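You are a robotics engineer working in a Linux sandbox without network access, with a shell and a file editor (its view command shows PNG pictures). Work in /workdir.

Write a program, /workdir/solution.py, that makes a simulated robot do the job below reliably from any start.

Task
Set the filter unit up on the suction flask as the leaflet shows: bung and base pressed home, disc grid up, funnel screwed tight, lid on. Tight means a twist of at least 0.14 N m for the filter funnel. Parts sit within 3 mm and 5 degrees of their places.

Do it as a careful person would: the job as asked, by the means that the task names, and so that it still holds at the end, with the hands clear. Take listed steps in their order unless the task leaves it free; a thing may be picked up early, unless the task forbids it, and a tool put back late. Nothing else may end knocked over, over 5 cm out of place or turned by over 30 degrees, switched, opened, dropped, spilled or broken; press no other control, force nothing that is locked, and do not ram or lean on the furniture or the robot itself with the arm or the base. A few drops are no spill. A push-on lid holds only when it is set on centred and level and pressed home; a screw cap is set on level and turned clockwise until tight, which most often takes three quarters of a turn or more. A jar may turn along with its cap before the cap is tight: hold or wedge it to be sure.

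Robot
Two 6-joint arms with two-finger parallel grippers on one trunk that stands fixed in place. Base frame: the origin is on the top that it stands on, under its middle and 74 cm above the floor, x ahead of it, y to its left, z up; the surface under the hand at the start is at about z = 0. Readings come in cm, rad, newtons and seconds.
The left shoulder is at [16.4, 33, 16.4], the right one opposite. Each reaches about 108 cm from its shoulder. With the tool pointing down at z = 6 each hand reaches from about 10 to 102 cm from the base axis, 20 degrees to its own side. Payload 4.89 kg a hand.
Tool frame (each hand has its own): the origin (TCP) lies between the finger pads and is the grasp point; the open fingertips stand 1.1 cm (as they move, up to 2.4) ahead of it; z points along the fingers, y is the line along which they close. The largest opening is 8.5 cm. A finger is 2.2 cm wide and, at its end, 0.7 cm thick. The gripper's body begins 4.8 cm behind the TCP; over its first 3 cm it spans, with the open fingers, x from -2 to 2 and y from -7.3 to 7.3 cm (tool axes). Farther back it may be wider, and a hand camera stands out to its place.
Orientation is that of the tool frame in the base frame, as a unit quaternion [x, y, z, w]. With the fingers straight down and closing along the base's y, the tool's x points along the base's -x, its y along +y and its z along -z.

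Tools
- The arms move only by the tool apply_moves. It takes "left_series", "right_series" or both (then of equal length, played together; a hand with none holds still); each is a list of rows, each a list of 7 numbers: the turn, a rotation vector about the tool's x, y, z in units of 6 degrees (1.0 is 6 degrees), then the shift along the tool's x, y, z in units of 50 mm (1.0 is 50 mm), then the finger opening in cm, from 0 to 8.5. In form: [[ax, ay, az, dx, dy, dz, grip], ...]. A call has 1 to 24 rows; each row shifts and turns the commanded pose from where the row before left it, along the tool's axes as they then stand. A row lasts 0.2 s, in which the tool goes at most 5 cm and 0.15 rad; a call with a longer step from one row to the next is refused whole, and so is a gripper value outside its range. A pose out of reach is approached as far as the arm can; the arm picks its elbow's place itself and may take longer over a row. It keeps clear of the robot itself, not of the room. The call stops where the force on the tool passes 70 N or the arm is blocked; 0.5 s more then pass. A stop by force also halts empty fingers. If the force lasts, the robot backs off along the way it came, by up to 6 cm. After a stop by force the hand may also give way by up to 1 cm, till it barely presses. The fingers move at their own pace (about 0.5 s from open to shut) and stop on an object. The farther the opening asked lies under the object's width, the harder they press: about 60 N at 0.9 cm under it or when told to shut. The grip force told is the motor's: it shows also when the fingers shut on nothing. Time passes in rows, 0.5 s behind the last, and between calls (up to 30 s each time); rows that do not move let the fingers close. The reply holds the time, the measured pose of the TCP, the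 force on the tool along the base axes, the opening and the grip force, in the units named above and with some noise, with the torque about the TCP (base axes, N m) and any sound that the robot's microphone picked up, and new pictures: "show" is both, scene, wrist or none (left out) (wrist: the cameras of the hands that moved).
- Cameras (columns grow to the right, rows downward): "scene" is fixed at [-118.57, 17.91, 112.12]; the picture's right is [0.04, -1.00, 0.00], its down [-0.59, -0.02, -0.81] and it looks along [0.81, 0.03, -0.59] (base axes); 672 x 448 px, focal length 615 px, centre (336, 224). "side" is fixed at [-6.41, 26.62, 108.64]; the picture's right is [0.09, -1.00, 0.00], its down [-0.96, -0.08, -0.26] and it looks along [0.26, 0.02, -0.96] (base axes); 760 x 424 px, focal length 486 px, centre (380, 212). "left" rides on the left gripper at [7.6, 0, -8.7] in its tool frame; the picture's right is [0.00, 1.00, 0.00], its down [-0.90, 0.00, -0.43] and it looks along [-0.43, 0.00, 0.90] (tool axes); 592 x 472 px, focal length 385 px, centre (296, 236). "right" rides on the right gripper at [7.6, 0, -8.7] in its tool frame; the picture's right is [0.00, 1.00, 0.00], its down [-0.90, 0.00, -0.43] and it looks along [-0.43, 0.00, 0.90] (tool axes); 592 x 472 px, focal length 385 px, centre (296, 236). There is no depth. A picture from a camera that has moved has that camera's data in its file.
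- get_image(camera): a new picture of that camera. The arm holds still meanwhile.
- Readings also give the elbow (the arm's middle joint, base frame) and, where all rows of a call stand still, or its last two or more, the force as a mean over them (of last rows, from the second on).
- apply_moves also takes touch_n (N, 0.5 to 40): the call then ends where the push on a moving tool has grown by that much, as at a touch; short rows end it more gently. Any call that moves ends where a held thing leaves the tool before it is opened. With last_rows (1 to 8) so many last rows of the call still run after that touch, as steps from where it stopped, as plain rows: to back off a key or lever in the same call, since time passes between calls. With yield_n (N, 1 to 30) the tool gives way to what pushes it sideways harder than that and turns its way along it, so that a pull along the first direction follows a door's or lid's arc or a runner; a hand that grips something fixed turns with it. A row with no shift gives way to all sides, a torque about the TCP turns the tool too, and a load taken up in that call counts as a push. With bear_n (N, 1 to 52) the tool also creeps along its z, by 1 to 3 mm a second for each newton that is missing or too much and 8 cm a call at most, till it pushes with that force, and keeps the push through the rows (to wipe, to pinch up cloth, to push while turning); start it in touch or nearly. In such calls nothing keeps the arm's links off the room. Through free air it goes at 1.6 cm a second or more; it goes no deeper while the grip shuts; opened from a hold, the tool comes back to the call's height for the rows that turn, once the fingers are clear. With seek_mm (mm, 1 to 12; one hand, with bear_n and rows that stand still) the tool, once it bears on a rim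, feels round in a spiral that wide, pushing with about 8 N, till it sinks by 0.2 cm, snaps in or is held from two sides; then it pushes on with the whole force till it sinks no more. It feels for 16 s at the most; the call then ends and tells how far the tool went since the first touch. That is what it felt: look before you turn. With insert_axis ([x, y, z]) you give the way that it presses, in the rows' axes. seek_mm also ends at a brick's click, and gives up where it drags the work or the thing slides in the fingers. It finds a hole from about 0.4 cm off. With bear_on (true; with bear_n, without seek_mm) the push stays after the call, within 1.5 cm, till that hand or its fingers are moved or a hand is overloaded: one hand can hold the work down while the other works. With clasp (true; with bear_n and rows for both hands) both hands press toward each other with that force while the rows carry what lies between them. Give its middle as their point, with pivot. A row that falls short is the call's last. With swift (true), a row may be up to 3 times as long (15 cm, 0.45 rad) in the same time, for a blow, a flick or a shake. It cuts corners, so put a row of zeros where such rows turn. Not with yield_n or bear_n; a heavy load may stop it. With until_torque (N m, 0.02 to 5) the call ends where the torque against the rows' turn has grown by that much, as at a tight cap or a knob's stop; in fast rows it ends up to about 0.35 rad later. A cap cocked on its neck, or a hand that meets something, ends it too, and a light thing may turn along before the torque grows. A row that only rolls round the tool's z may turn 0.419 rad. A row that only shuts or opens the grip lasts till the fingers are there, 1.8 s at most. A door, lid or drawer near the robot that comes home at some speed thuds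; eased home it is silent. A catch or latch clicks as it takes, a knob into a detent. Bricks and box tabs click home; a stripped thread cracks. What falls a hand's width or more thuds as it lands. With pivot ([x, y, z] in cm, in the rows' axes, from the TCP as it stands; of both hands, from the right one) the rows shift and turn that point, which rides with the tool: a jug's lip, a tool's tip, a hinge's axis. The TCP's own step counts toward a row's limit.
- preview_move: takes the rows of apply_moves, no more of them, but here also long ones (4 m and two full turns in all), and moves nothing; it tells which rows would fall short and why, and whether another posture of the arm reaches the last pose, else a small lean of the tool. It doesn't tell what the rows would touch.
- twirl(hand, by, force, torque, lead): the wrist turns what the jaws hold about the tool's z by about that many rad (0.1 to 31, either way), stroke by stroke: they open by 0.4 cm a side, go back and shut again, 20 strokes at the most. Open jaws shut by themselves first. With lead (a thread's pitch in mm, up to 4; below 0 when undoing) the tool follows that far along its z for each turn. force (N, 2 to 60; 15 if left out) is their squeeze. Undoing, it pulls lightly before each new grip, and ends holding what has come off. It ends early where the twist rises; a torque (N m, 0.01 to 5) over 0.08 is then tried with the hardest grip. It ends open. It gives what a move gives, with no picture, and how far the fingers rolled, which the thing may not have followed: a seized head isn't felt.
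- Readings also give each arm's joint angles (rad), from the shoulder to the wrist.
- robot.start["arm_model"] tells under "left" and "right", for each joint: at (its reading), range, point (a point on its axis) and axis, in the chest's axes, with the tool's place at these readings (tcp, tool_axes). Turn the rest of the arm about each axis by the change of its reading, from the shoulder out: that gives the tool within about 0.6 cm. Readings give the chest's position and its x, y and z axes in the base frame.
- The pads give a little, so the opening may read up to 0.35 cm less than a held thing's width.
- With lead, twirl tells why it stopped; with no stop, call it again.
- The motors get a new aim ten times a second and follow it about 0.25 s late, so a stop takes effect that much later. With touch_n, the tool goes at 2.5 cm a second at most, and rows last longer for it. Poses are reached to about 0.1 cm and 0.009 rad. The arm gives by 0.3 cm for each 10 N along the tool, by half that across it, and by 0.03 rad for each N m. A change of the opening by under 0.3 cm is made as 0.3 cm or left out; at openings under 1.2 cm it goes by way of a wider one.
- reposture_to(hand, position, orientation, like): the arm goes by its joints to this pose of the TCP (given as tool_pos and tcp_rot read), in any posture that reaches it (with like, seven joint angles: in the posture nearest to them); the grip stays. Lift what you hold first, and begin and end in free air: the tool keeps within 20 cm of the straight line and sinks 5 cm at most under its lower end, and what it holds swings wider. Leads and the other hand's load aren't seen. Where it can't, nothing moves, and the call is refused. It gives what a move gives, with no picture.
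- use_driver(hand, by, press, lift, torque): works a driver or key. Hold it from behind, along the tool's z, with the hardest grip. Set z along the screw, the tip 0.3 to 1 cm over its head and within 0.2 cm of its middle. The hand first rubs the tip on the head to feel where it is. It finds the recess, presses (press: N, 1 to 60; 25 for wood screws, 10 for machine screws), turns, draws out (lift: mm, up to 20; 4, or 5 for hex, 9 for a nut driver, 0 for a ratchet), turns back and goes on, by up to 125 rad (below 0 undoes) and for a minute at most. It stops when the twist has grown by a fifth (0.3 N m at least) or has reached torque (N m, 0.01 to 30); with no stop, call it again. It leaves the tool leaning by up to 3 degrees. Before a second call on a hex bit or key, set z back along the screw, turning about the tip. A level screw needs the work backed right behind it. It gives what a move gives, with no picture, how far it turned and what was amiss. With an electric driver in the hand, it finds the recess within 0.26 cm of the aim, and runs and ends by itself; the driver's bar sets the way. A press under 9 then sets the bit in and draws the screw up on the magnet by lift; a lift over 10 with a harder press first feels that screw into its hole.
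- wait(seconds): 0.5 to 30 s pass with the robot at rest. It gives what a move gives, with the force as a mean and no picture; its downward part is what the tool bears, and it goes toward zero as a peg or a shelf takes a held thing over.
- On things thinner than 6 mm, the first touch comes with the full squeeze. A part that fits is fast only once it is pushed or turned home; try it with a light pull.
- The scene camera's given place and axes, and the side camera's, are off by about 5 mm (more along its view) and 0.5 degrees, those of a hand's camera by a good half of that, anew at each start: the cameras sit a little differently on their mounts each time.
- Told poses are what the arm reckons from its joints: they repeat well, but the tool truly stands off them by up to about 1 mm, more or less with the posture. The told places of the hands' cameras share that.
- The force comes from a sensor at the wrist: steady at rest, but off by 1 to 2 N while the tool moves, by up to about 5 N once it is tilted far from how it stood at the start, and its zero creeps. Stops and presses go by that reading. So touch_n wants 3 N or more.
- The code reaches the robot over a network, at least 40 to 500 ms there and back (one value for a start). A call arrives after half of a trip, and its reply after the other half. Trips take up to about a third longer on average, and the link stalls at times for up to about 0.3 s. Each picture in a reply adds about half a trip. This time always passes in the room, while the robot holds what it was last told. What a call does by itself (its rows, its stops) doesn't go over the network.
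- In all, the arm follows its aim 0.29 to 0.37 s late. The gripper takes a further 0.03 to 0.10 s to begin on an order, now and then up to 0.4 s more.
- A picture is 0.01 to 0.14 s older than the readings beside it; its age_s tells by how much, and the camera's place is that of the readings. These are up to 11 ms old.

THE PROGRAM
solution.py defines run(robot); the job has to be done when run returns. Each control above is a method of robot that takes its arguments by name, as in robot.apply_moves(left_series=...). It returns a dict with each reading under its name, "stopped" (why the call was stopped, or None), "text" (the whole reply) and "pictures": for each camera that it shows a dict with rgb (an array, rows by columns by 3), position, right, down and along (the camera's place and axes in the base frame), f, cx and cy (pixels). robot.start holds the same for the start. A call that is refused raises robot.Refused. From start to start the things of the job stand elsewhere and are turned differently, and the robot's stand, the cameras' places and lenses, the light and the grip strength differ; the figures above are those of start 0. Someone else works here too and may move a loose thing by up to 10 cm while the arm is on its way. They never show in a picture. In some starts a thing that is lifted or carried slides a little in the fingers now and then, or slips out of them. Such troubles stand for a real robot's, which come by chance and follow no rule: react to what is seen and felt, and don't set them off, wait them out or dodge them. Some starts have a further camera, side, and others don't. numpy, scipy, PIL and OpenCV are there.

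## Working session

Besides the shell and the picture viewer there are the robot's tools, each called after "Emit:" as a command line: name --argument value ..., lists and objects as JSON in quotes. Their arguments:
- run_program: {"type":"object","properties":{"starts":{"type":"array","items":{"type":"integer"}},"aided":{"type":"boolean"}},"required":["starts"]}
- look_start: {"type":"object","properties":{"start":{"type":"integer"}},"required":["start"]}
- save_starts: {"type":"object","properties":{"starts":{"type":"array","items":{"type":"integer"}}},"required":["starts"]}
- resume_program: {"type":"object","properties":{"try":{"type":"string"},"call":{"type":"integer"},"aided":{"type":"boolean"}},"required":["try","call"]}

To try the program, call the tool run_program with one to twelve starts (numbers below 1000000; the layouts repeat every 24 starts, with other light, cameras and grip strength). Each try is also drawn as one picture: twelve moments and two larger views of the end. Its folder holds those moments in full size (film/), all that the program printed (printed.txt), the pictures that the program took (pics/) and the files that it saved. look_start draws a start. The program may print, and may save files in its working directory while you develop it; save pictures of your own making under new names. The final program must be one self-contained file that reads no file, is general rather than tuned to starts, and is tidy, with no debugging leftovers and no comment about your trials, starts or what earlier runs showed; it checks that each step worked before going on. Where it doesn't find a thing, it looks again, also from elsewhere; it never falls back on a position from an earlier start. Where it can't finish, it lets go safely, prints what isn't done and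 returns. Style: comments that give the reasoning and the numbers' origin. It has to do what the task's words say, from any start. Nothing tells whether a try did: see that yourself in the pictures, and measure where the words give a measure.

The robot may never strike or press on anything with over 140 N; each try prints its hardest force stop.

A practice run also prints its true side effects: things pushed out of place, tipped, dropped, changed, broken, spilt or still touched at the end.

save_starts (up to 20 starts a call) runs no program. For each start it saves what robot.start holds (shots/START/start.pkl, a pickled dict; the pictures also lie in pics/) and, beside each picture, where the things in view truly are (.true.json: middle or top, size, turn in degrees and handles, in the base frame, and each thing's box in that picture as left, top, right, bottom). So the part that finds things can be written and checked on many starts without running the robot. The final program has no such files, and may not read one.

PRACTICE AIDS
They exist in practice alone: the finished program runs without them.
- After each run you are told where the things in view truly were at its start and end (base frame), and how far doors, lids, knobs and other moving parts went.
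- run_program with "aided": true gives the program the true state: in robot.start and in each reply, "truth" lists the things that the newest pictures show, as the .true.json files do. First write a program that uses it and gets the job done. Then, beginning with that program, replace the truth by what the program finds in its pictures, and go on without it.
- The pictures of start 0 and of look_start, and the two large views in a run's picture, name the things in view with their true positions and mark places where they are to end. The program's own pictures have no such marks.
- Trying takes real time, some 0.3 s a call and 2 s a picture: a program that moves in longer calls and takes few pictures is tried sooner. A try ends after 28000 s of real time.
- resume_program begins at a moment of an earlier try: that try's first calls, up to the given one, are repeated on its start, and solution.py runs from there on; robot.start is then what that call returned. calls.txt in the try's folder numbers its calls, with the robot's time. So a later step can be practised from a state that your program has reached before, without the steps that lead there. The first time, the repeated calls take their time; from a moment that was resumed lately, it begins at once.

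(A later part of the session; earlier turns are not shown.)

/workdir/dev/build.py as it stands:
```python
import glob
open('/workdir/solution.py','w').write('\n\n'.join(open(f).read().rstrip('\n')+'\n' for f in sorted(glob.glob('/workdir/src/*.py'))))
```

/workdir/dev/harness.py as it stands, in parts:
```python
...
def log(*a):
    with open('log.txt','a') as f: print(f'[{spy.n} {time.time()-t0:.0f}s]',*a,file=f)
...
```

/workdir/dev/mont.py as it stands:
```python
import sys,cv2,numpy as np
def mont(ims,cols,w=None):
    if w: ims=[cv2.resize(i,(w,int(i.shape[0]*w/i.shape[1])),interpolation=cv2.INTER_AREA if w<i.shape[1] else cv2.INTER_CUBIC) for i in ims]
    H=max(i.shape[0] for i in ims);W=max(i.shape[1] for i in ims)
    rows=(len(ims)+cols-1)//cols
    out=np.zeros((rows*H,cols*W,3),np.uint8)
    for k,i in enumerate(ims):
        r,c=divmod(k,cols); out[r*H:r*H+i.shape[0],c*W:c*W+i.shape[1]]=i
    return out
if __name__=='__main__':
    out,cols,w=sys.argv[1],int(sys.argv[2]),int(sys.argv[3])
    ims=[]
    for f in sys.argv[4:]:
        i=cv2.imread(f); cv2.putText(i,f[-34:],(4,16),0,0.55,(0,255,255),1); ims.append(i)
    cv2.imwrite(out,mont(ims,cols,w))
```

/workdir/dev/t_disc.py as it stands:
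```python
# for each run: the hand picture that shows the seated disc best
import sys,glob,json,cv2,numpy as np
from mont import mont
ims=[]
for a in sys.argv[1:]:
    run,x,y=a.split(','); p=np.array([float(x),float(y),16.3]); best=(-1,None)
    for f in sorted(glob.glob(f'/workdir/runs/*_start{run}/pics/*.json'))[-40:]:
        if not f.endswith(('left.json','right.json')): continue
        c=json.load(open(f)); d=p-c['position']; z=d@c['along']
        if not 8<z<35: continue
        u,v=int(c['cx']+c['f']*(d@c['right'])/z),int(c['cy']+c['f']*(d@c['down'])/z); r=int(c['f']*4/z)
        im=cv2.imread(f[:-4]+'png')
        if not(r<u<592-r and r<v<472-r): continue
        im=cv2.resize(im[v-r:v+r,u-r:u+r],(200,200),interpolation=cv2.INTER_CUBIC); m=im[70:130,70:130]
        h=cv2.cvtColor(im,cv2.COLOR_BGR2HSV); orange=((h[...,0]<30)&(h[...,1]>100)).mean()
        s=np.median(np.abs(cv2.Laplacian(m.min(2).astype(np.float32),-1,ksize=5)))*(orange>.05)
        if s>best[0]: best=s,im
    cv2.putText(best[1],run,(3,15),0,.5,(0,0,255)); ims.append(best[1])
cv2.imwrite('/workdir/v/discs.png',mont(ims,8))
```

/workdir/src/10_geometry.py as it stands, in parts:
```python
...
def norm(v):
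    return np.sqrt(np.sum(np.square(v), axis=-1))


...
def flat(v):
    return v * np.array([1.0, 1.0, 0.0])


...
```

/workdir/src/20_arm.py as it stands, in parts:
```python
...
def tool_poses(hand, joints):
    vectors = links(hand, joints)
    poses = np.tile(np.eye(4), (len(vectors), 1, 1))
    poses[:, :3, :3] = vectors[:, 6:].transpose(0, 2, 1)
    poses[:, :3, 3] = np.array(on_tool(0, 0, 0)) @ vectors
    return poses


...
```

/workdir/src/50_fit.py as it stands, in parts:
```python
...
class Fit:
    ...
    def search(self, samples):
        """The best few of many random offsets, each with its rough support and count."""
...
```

View /workdir/runs/094_start5025/film.png

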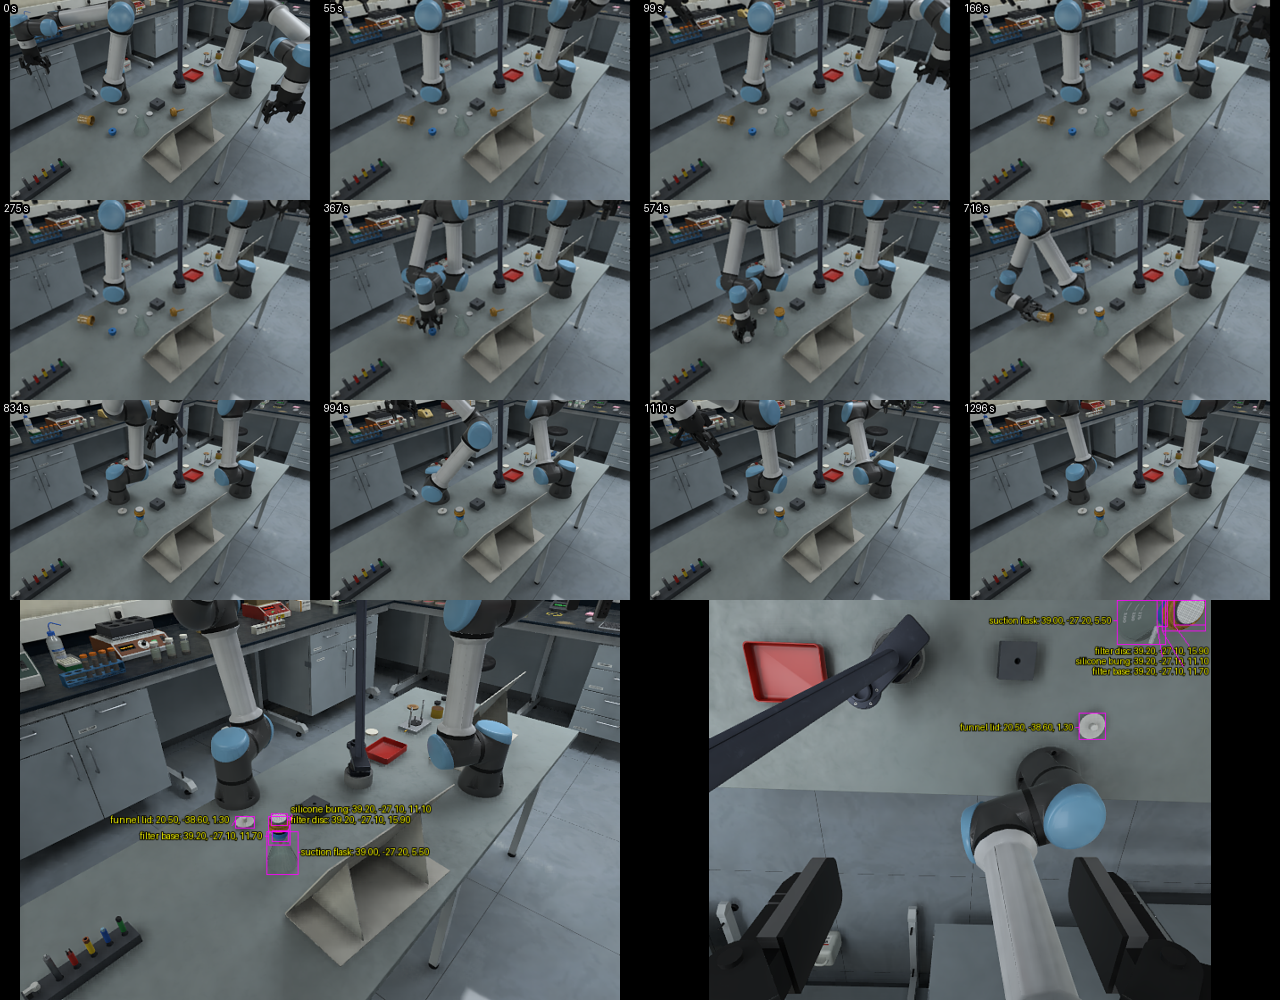

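```bash
cd /workdir/dev; cat > t_roll.py <<'E'
from ck import *
import glob,re
rows=[]
for f in sorted(glob.glob('/workdir/runs/0*/log.txt')):
    r=f.split('/')[-2]
    if int(r[:3])<55: continue
    try: J={int(l.split()[0]):[np.array(x.split(','),float) for x in re.findall(r'\[([^\]]*)\]',l)] for l in open(f[:-7]+'joints.txt')}
    except Exception: continue
    pend=None; part=None; art=False
    for l in open(f):
        m=re.match(r'\[(\d+) \d+s\]\s+(.*)',l)
        if not m: continue
        n,x=int(m[1]),m[2]
        if x.startswith('grip way'): part=x.split()[-1]; art=False
        if 'DROPPED' in x: art=True
        k=re.search(r'st (\d+): the held thing left',x)
        if k and n-1 in J and n in J:
            h='left' if x[0]=='l' else 'right'; i=0 if h=='left' else 1
            a,b=[tool_poses(h,np.delete(J[q][i],2))[0][:3,3] for q in (n-1,n)]
            pend=(r,part,b,norm(flat(b-a))/int(k[1])/.2)
        t=re.match(r'(spot|inspect True) (\w+) .*TRUE \[([^\]]*)\]',x)
        if pend and t and t[2]==pend[1] and 'True' in x:
            p=np.array(t[3].split(','),float); rows.append((pend[1],pend[2][2],pend[3],norm(flat(p-pend[2])),pend[0])); pend=None
    if pend and 'MISSING' in open(f).read().upper(): rows.append((pend[1],pend[2][2],pend[3],99,pend[0]))
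for p in ('bung','base','disc','funnel','lid'):
    print(p,' '.join(f'z{z:.0f}v{v:.0f}:{d:.0f}' for q,z,v,d,r in sorted(rows,key=lambda r:r[1]) if q==p))
E
python3 t_roll.py
```

```text
bung 
base 
disc z8v8:8 z8v4:3
funnel z6v0:3 z6v0:2 z6v0:1 z15v14:19
lid 
```

```bash
cd /workdir; ls runs | cut -c1-3 | sort -u | tr '\n' ' '; echo; ls runs/0*/joints.txt | wc -l; ls runs/0*/log.txt | wc -l; grep -l "left the tool" runs/0*/log.txt | wc -l; grep -h "left the tool" runs/0[67]*/log.txt | head -8 | cut -c1-220; tail -2 runs/094_start5025/joints.txt
```

```text
004 005 006 007 008 009 010 011 012 013 014 015 016 017 018 019 020 021 022 023 024 025 026 027 028 029 030 031 032 033 034 035 036 037 038 039 040 041 042 043 044 045 046 047 048 049 050 051 052 057 058 059 060 061 062 063 064 065 066 067 068 069 070 071 072 073 074 075 076 077 078 079 080 081 082 083 084 085 086 087 088 089 090 091 092 093 094 
59
182
99
[191 982s]   r {} n11 g3.4 [67.13, -41.8, 14.92] F [0.3, -1.2, -0.5] M [0.15, 0.05, 0.0] op 3.45 0.1 ['st 4: the held thing left the tool']
[227 1057s]   r {} n14 g3.4 [63.28, -45.6, 18.84] F [1.3, -0.2, 0.5] M [0.01, 0.21, -0.02] op 3.33 0.1 ['heard: thud', 'st 7: the held thing left the tool']
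[150 823s]   r {'bear_n': 3.0, 'insert_axis': [0.0, 0.0, 1.0]} n6 g1.2 [34.81, -23.09, 14.85] F [-0.6, -0.2, 1.5] M [0.04, -0.07, 0.0] op 1.2 0.2 ['st 6: the held thing left the tool']
[127 784s]   r {} n8 g1.2 [38.87, -32.76, 16.46] F [0.0, 0.1, 0.4] M [-0.01, 0.02, 0.0] op 1.22 0.1 ['st 3: the held thing left the tool']
[194 975s]   r {} n8 g1.2 [38.86, -32.79, 19.42] F [0.5, -0.1, 0.4] M [0.01, 0.09, 0.01] op 1.33 0.2 ['st 3: the held thing left the tool']
[173 895s]   l {'bear_n': 3.0, 'insert_axis': [0.004003963964324322, -0.001991982072161351, 0.9999900000899993]} n6 g1.2 [23.88, 10.49, 17.86] F [1.0, -0.9, 0.6] M [0.1, 0.09, 0.04] op 1.31 0.0 ['st 4: the held thing lef
[92 674s]   l {} n9 g3.5 [26.74, 8.93, 14.91] F [0.0, 0.3, 0.6] M [-0.04, -0.01, 0.01] op 3.51 0.0 ['st 4: the held thing left the tool']
[145 840s]   r {'bear_n': 3.0, 'insert_axis': [-0.003457697729585227, 0.002012988377293251, 0.9999919960700705]} n6 g1.2 [24.98, -33.06, 14.84] F [-0.3, -0.1, 1.1] M [-0.03, -0.01, 0.01] op 1.19 0.0 ['st 5: the held thin
744 apply_moves [-0.204, -0.063, 0.0, 0.754, 0.691, 1.567, -1.778] [0.342, -0.71, 0.0, 1.407, 0.353, 1.456, -2.819] 8.52 8.52
745 apply_moves [-0.204, -0.061, 0.0, 0.752, 0.689, 1.567, -1.778] [1.148, -0.19, 0.0, 0.853, 0.668, 1.574, -2.815] 8.52 8.52
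```

```bash
cd /workdir/dev; cat > t_roll.py <<'E'
import glob,re,numpy as np
rows=[]
for f in sorted(glob.glob('/workdir/runs/0*/log.txt')):
    r=f.split('/')[-2]
    if int(r[:3])<48: continue
    pend=None; part=None; art=False; at=None
    for l in open(f):
        m=re.match(r'\[(\d+) \d+s\]\s+(.*)',l)
        if not m: continue
        n,x=int(m[1]),m[2]
        if x.startswith('grip way'): part=x.split()[-1]; art=False
        if 'DROPPED' in x: art=True
        if 'the held thing left' in x and 'DROPPED' not in x: at=np.array(re.search(r'g[\d.]+ \[([^\]]*)\]',x)[1].split(','),float)
        if x.startswith('SETBACK Slipped') and not art and at is not None: pend=(r,part,at); at=None
        t=re.match(r'(spot|inspect True) (\w+) .*TRUE \[([^\]]*)\]',x)
        if pend and t and t[2]==pend[1] and 'True' in x:
            p=np.array(t[3].split(','),float); rows.append((pend[1],pend[2][2],np.linalg.norm((p-pend[2])[:2]),pend[0])); pend=None
    if pend: rows.append((pend[1],pend[2][2],99,pend[0]))
for p in ('bung','base','disc','funnel','lid'):
    print(p,' '.join(f'z{z:.0f}:{d:.0f}'+(f'({r})' if d>90 else '') for q,z,d,r in sorted(rows,key=lambda r:r[1]) if q==p))
E
python3 t_roll.py
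```

```text
bung z11:15 z15:14
base z15:3 z19:17 z23:15
disc z8:10 z8:8 z8:3 z9:2 z11:0 z15:6 z19:4 z19:5 z20:7 z20:0 z20:10 z22:20 z28:19 z28:11 z29:99(050_start37) z30:10
funnel z6:3 z6:2 z6:1 z11:4 z14:6 z14:99(094_start5025) z15:19 z15:23 z17:99(052_start102) z24:20
lid z10:3 z19:22 z24:4 z29:99(079_start2417)
```

```bash
cd /workdir; python3 dev/build.py; cmp solution.py v/solution_088.py && echo final build in place
```

```text
final build in place
```

Emit:
run_program --starts '[6001,6003,6004,6005,6006]'

```text
start 6001: the program ran to its end; ended at 655 s after 297 calls; force stops 0; side effects: none; picture: runs/095_start6001/film.png
truly, at the start (base frame, cm): suction flask middle [26.1, 20.6, 5.5], turned -11.0 degrees; filter disc middle [36.3, 42.4, 0.5], turned 43.0 degrees; funnel lid middle [13.6, 10.9, 1.3], turned -54.0 degrees; silicone bung middle [22.3, 1.2, 1.4], turned 24.0 degrees; filter base middle [11.5, 20.7, 2.8], turned -24.0 degrees; filter funnel middle [36.6, 24.6, 2.8], turned 80.0 degrees; filter leaflet middle [58.9, 25.9, 13.3], turned -98.0 degrees; stem holder middle [25.0, 51.5, 1.8], turned -90.0 degrees; green oxygen sensor middle [24.0, -12.6, 4.3], turned -90.0 degrees; blue acidity sensor middle [24.0, -16.2, 4.3], turned -90.0 degrees
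truly, at the end (base frame, cm): suction flask middle [26.5, 20.8, 5.5], turned -38.0 degrees; filter disc middle [26.3, 21.0, 15.9], turned 3.0 degrees; funnel lid middle [26.3, 20.9, 23.3], turned -70.0 degrees; silicone bung middle [26.3, 21.0, 11.1], turned 35.0 degrees; filter base middle [26.3, 21.0, 11.7], turned -55.0 degrees; filter funnel middle [26.3, 21.0, 18.7], turned 95.0 degrees; stem holder middle [25.0, 51.5, 1.8], turned -90.0 degrees; green oxygen sensor middle [24.0, -12.6, 4.3], turned -90.0 degrees
The filter unit is set up.

start 6003: the program ran to its end; ended at 681 s after 344 calls; force stops 0; side effects: none; picture: runs/095_start6003/film.png
truly, at the start (base frame, cm): suction flask middle [69.9, -37.9, 5.5], turned -39.0 degrees; filter disc middle [39.2, -41.0, 0.5], turned 97.0 degrees; funnel lid middle [15.1, -24.3, 1.3], turned 51.0 degrees; silicone bung middle [45.7, -35.4, 1.4], turned -127.0 degrees; filter base middle [54.9, -24.1, 2.8], turned 128.0 degrees; filter funnel middle [32.3, -29.3, 2.8], turned -99.0 degrees; filter leaflet middle [32.8, -63.1, 13.3], turned 133.0 degrees; stem holder middle [61.2, -47.0, 1.8], turned 135.0 degrees; green oxygen sensor middle [16.5, -1.0, 4.3], turned 135.0 degrees; blue acidity sensor middle [14.0, 1.6, 4.3], turned 135.0 degrees; yellow turbidity sensor middle [11.5, 4.1, 4.3], turned 135.0 degrees; red conductivity sensor middle [8.9, 6.6, 4.3], turned 135.0 degrees
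truly, at the end (base frame, cm): suction flask middle [70.1, -38.3, 5.5], turned -77.0 degrees; filter disc middle [70.1, -38.1, 15.9], turned -29.0 degrees; funnel lid middle [70.0, -38.0, 23.3], turned 116.0 degrees; silicone bung middle [70.1, -38.0, 11.1], turned -173.0 degrees; filter base middle [70.1, -38.0, 11.7], turned 176.0 degrees; filter funnel middle [70.1, -38.0, 18.7], turned -87.0 degrees
Trouble with the lid: it slipped out of the fingers.
The filter unit is set up.

start 6004: the program ran to its end; ended at 555 s after 293 calls; force stops 0; side effects: none; picture: runs/095_start6004/film.png
truly, at the start (base frame, cm): suction flask middle [69.6, 62.3, 5.5], turned -127.0 degrees; filter disc middle [52.0, 51.8, 0.5], turned 40.0 degrees; funnel lid middle [65.7, 28.3, 1.3], turned -75.0 degrees; silicone bung middle [63.7, 44.4, 1.4], turned -69.0 degrees; filter base middle [55.4, 17.6, 2.8], turned -116.0 degrees; filter funnel middle [37.8, 38.8, 2.8], turned -20.0 degrees; filter leaflet middle [38.3, 69.3, 13.3], turned 41.0 degrees; green oxygen sensor middle [83.9, 68.3, 4.3], turned 45.0 degrees; blue acidity sensor middle [86.4, 70.9, 4.3], turned 45.0 degrees; yellow turbidity sensor middle [89.0, 73.4, 4.3], turned 45.0 degrees
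truly, at the end (base frame, cm): suction flask middle [69.9, 62.7, 5.5], turned -173.0 degrees; filter disc middle [70.2, 62.7, 15.9], turned -14.0 degrees; funnel lid middle [70.2, 62.7, 23.3], turned -50.0 degrees; silicone bung middle [70.1, 62.7, 11.1], turned -108.0 degrees; filter base middle [70.1, 62.7, 11.7], turned -141.0 degrees; filter funnel middle [70.1, 62.7, 18.7], turned 38.0 degrees
The filter unit is set up.

start 6005: the program ran to its end; ended at 564 s after 302 calls; force stops 0; side effects: none; picture: runs/095_start6005/film.png
truly, at the start (base frame, cm): suction flask middle [51.9, -53.0, 5.5], turned -25.0 degrees; filter disc middle [66.7, -26.6, 0.5], turned 110.0 degrees; funnel lid middle [26.0, -25.4, 1.3], turned -165.0 degrees; silicone bung middle [41.1, -21.3, 1.4], turned -152.0 degrees; filter base middle [58.1, -39.1, 2.8], turned 55.0 degrees; filter funnel middle [32.3, -34.6, 2.8], turned 44.0 degrees; filter leaflet middle [32.7, -60.5, 13.3], turned 132.0 degrees; stem holder middle [68.2, -54.1, 1.8], turned 135.0 degrees; green oxygen sensor middle [23.6, -8.1, 4.3], turned 135.0 degrees; blue acidity sensor middle [21.1, -5.5, 4.3], turned 135.0 degrees; yellow turbidity sensor middle [18.5, -3.0, 4.3], turned 135.0 degrees; red conductivity sensor middle [16.0, -0.4, 4.3], turned 135.0 degrees; wiper shaft middle [13.4, 2.1, 5.5], turned 135.0 degrees; sensor holder middle [17.0, -1.4, 2.5], turned 135.0 degrees; wiper brush middle [10.1, 5.4, 4.0], turned 135.0 degrees
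truly, at the end (base frame, cm): suction flask middle [51.6, -53.4, 5.5], turned -54.0 degrees; filter disc middle [51.5, -53.2, 15.9], turned 47.0 degrees; funnel lid middle [51.4, -53.2, 23.3], turned 0.0 degrees; silicone bung middle [51.4, -53.2, 11.1], turned 7.0 degrees; filter base middle [51.4, -53.2, 11.7], turned -11.0 degrees; filter funnel middle [51.4, -53.2, 18.7], turned -100.0 degrees
The filter unit is set up.

start 6006: the program ran to its end; ended at 596 s after 304 calls; force stops 0; side effects: none; picture: runs/095_start6006/film.png
truly, at the start (base frame, cm): suction flask middle [50.8, -24.7, 5.5], turned -121.0 degrees; filter disc middle [58.3, -46.6, 0.5], turned 161.0 degrees; funnel lid middle [42.7, -37.9, 1.3], turned 84.0 degrees; silicone bung middle [38.6, -18.6, 1.4], turned 143.0 degrees; filter base middle [60.3, -33.1, 2.8], turned -140.0 degrees; filter funnel middle [47.0, -12.5, 2.8], turned -32.0 degrees; filter leaflet middle [38.3, -70.0, 13.3], turned 129.0 degrees; green oxygen sensor middle [23.6, -8.1, 4.3], turned 135.0 degrees; blue acidity sensor middle [21.1, -5.5, 4.3], turned 135.0 degrees; yellow turbidity sensor middle [18.5, -3.0, 4.3], turned 135.0 degrees; red conductivity sensor middle [16.0, -0.4, 4.3], turned 135.0 degrees; wiper shaft middle [13.4, 2.1, 5.5], turned 135.0 degrees; sensor holder middle [17.0, -1.4, 2.5], turned 135.0 degrees; stem holder middle [68.2, -54.1, 1.8], turned 135.0 degrees; wiper brush middle [10.1, 5.4, 4.0], turned 135.0 degrees
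truly, at the end (base frame, cm): suction flask middle [51.7, -23.9, 5.5], turned -140.0 degrees; filter disc middle [51.9, -23.7, 15.9], turned 160.0 degrees; funnel lid middle [51.9, -23.8, 23.3], turned 71.0 degrees; silicone bung middle [51.8, -23.7, 11.1], turned 111.0 degrees; filter base middle [51.8, -23.7, 11.7], turned -106.0 degrees; filter funnel middle [51.8, -23.7, 18.7], turned -105.0 degrees
The filter unit is set up.
```

```bash
cd /workdir; cmp solution.py v/solution_088.py && echo ok; cd dev; python3 t_disc.py 6001,26.2,20.8 6003,70,-38 6004,70,62.5 6005,51.6,-53.1 6006,51.5,-24; cp ../v/discs.png ../v/discs_095.png
```

```text
ok
```

View /workdir/v/discs_095.png

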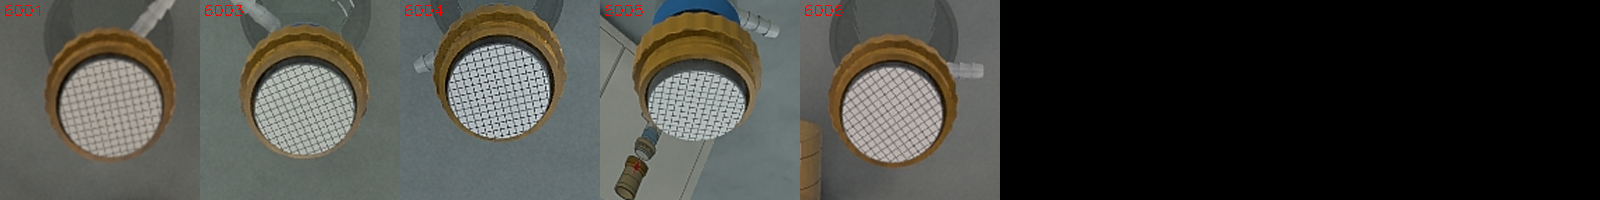

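Emit:
run_program --starts '[6007,6011,6014,6015,6033]'

```text
start 6007: the program ran to its end; ended at 676 s after 346 calls; force stops 0; side effects: none; picture: runs/096_start6007/film.png
truly, at the start (base frame, cm): suction flask middle [37.5, -35.9, 5.5], turned 121.0 degrees; filter disc middle [71.3, -41.8, 0.5], turned 89.0 degrees; funnel lid middle [51.9, -15.2, 1.3], turned 151.0 degrees; silicone bung middle [57.7, -23.2, 1.4], turned -166.0 degrees; filter base middle [55.9, -52.0, 2.8], turned -108.0 degrees; filter funnel middle [41.8, -49.4, 2.8], turned 24.0 degrees; filter leaflet middle [30.6, -69.0, 13.3], turned 133.0 degrees; green oxygen sensor middle [23.6, -8.1, 4.3], turned 135.0 degrees; blue acidity sensor middle [21.1, -5.5, 4.3], turned 135.0 degrees; yellow turbidity sensor middle [18.5, -3.0, 4.3], turned 135.0 degrees; red conductivity sensor middle [16.0, -0.4, 4.3], turned 135.0 degrees; sensor holder middle [17.0, -1.4, 2.5], turned 135.0 degrees; wiper shaft middle [13.4, 2.1, 5.5], turned 135.0 degrees; wiper brush middle [10.1, 5.4, 4.0], turned 135.0 degrees
truly, at the end (base frame, cm): suction flask middle [34.1, -34.4, 5.5], turned 106.0 degrees; filter disc middle [34.2, -34.6, 15.9], turned -58.0 degrees; funnel lid middle [34.2, -34.5, 23.3], turned -60.0 degrees; silicone bung middle [34.2, -34.6, 11.1], turned 160.0 degrees; filter base middle [34.2, -34.6, 11.7], turned -82.0 degrees; filter funnel middle [34.2, -34.6, 18.7], turned 100.0 degrees
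The filter unit is set up.

start 6011: the program ran to its end; ended at 813 s after 369 calls; force stops 0; side effects: none; picture: runs/096_start6011/film.png
truly, at the start (base frame, cm): suction flask middle [49.8, -54.0, 5.5], turned -105.0 degrees; filter disc middle [41.3, -24.4, 0.5], turned -22.0 degrees; funnel lid middle [34.6, -32.5, 1.3], turned 74.0 degrees; silicone bung middle [28.6, -14.7, 1.4], turned 3.0 degrees; filter base middle [72.7, -42.7, 4.7], turned 169.0 degrees; filter funnel middle [50.3, -32.8, 2.8], turned 175.0 degrees; filter leaflet middle [30.6, -64.5, 13.3], turned 127.0 degrees; green oxygen sensor middle [23.6, -8.1, 4.3], turned 135.0 degrees; blue acidity sensor middle [21.1, -5.5, 4.3], turned 135.0 degrees; yellow turbidity sensor middle [18.5, -3.0, 4.3], turned 135.0 degrees; red conductivity sensor middle [16.0, -0.4, 4.3], turned 135.0 degrees
truly, at the end (base frame, cm): suction flask middle [49.9, -54.0, 5.5], turned -135.0 degrees; filter disc middle [50.1, -53.9, 15.9], turned 95.0 degrees; funnel lid middle [50.1, -53.8, 23.3], turned 87.0 degrees; silicone bung middle [50.1, -53.8, 11.1], turned -3.0 degrees; filter base middle [50.1, -53.8, 11.7], turned -68.0 degrees; filter funnel middle [50.1, -53.8, 18.7], turned 134.0 degrees
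Trouble with the bung: no hand can take it where it lies.
The filter unit is set up.

start 6014: the program ran to its end; ended at 659 s after 319 calls; force stops 0; side effects: none; picture: runs/096_start6014/film.png
truly, at the start (base frame, cm): suction flask middle [20.1, 14.7, 5.5], turned -98.0 degrees; filter disc middle [19.5, 4.8, 0.5], turned 83.0 degrees; funnel lid middle [39.5, 10.2, 1.3], turned 24.0 degrees; silicone bung middle [9.9, 16.9, 1.4], turned -62.0 degrees; filter base middle [39.0, 26.5, 2.8], turned 93.0 degrees; filter funnel middle [13.7, 27.2, 2.8], turned -148.0 degrees; filter leaflet middle [58.0, 23.0, 13.3], turned -81.0 degrees; stem holder middle [25.0, 41.5, 1.8], turned -90.0 degrees; green oxygen sensor middle [24.0, -22.6, 4.3], turned -90.0 degrees
truly, at the end (base frame, cm): suction flask middle [20.6, 14.5, 5.5], turned -110.0 degrees; filter disc middle [20.6, 14.7, 15.9], turned 74.0 degrees; funnel lid middle [20.7, 14.6, 23.3], turned 40.0 degrees; silicone bung middle [20.6, 14.7, 11.1], turned -93.0 degrees; filter base middle [20.6, 14.7, 11.7], turned -128.0 degrees; filter funnel middle [20.6, 14.7, 18.7], turned 37.0 degrees
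Trouble with the disc: the fingers did not get hold of it.
The filter unit is set up.

start 6015: the program ran to its end; ended at 574 s after 312 calls; force stops 0; side effects: none; picture: runs/096_start6015/film.png
truly, at the start (base frame, cm): suction flask middle [25.6, 22.4, 5.5], turned -163.0 degrees; filter disc middle [27.3, 42.9, 0.5], turned -61.0 degrees; funnel lid middle [26.9, -2.9, 1.3], turned -87.0 degrees; silicone bung middle [26.7, 31.7, 1.4], turned 2.0 degrees; filter base middle [13.9, 18.8, 2.8], turned 60.0 degrees; filter funnel middle [37.9, 35.5, 2.8], turned -57.0 degrees; filter leaflet middle [58.8, 28.2, 13.3], turned -87.0 degrees; green oxygen sensor middle [24.0, -12.6, 4.3], turned -90.0 degrees; blue acidity sensor middle [24.0, -16.2, 4.3], turned -90.0 degrees; yellow turbidity sensor middle [24.0, -19.8, 4.3], turned -90.0 degrees; red conductivity sensor middle [24.0, -23.4, 4.3], turned -90.0 degrees; sensor holder middle [24.0, -22.0, 2.5], turned -90.0 degrees; stem holder middle [25.0, 51.5, 1.8], turned -90.0 degrees; wiper shaft middle [24.0, -27.0, 5.5], turned -90.0 degrees
truly, at the end (base frame, cm): suction flask middle [26.2, 22.0, 5.5], turned 176.0 degrees; filter disc middle [26.4, 22.0, 15.9], turned -102.0 degrees; funnel lid middle [26.5, 21.9, 23.3], turned -57.0 degrees; silicone bung middle [26.4, 22.0, 11.1], turned -10.0 degrees; filter base middle [26.4, 22.0, 11.7], turned -135.0 degrees; filter funnel middle [26.4, 22.0, 18.7], turned 45.0 degrees
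The filter unit is set up.

start 6033: the program ran to its end; ended at 727 s after 326 calls; force stops 1, the hardest at 85 N; side effects: none; picture: runs/096_start6033/film.png
truly, at the start (base frame, cm): suction flask middle [38.8, -27.0, 5.5], turned -143.0 degrees; filter disc middle [24.4, -21.8, 0.5], turned 85.0 degrees; funnel lid middle [20.5, -38.6, 1.3], turned -18.0 degrees; silicone bung middle [39.4, -42.6, 1.4], turned 98.0 degrees; filter base middle [25.9, -4.8, 2.8], turned 110.0 degrees; filter funnel middle [29.6, -58.5, 2.8], turned -108.0 degrees; filter leaflet middle [51.2, -4.1, 13.3], turned -52.0 degrees
truly, at the end (base frame, cm): suction flask middle [39.3, -27.2, 5.5], turned -172.0 degrees; filter disc middle [39.5, -27.1, 15.9], turned 70.0 degrees; funnel lid middle [39.5, -27.2, 23.3], turned 143.0 degrees; silicone bung middle [39.5, -27.1, 11.1], turned 94.0 degrees; filter base middle [39.5, -27.1, 11.7], turned 117.0 degrees; filter funnel middle [39.5, -27.1, 18.7], turned 55.0 degrees
The filter unit is set up.
```

```bash
cd /workdir; cmp solution.py v/solution_088.py && echo final; head -12 solution.py; grep -n -E "open\(|pickle|truth|imwrite|imread|sys\.path" solution.py; awk 'length>120' solution.py; cd dev; python3 t_disc.py 6007,34.2,-34.6 6011,50,-53.9 6014,20.4,14.7 6015,26.2,22.1 6033,39.3,-27.1; cp ../v/discs.png ../v/discs_096.png
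```

```text
final
"""Sets the filter unit up on the suction flask: bung, base, disc, funnel, lid.

The hand cameras first map the bench and find the parts, by fitting their
outlines to edges in the pictures. Each part is then taken with a hold from
which it can reach its seat (by way of the bench, if it has to be turned over
or passed to the other hand), lined up by eye and let down by touch. Bung and
base are pressed till they snap, and the funnel is turned till it withstands
the twist. Every step is checked. After a setback the hands are freed, what is
lost is looked for, and the step is begun anew.
"""
```

View /workdir/v/discs_096.png

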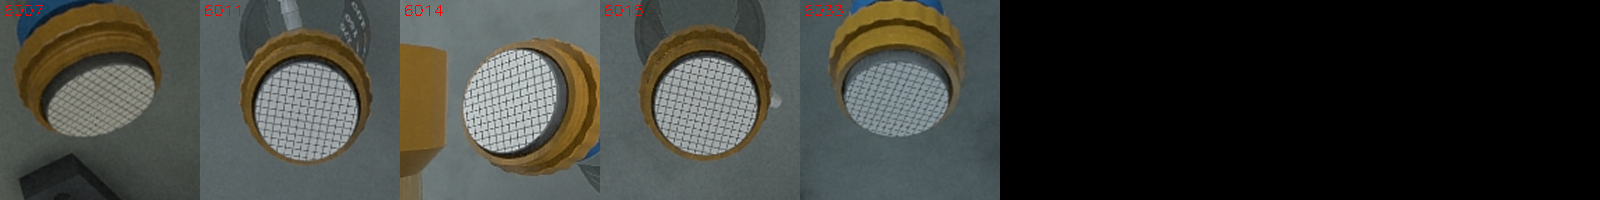

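View /workdir/runs/096_start6033/film.png

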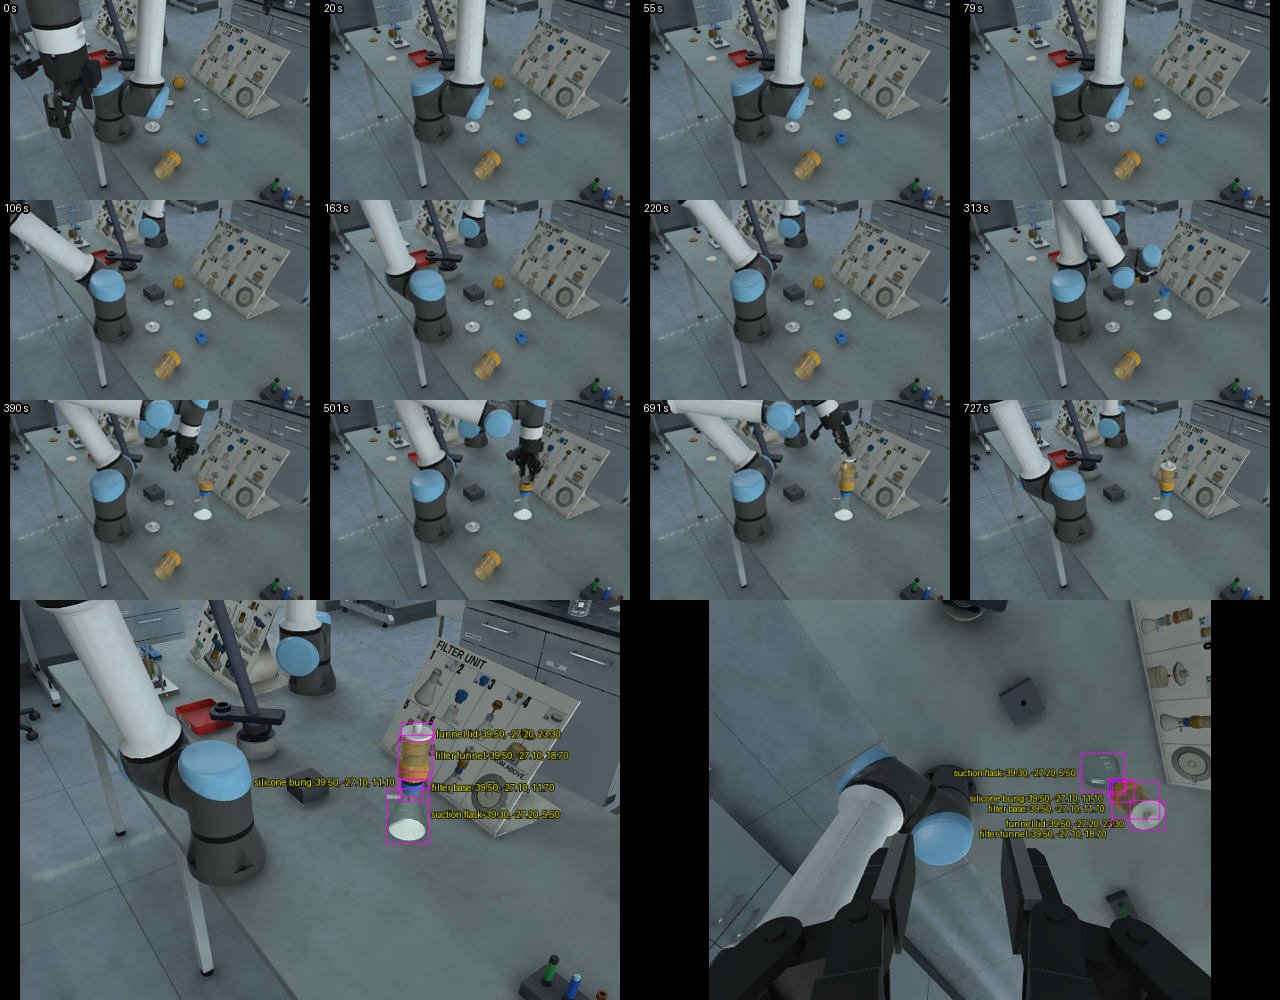

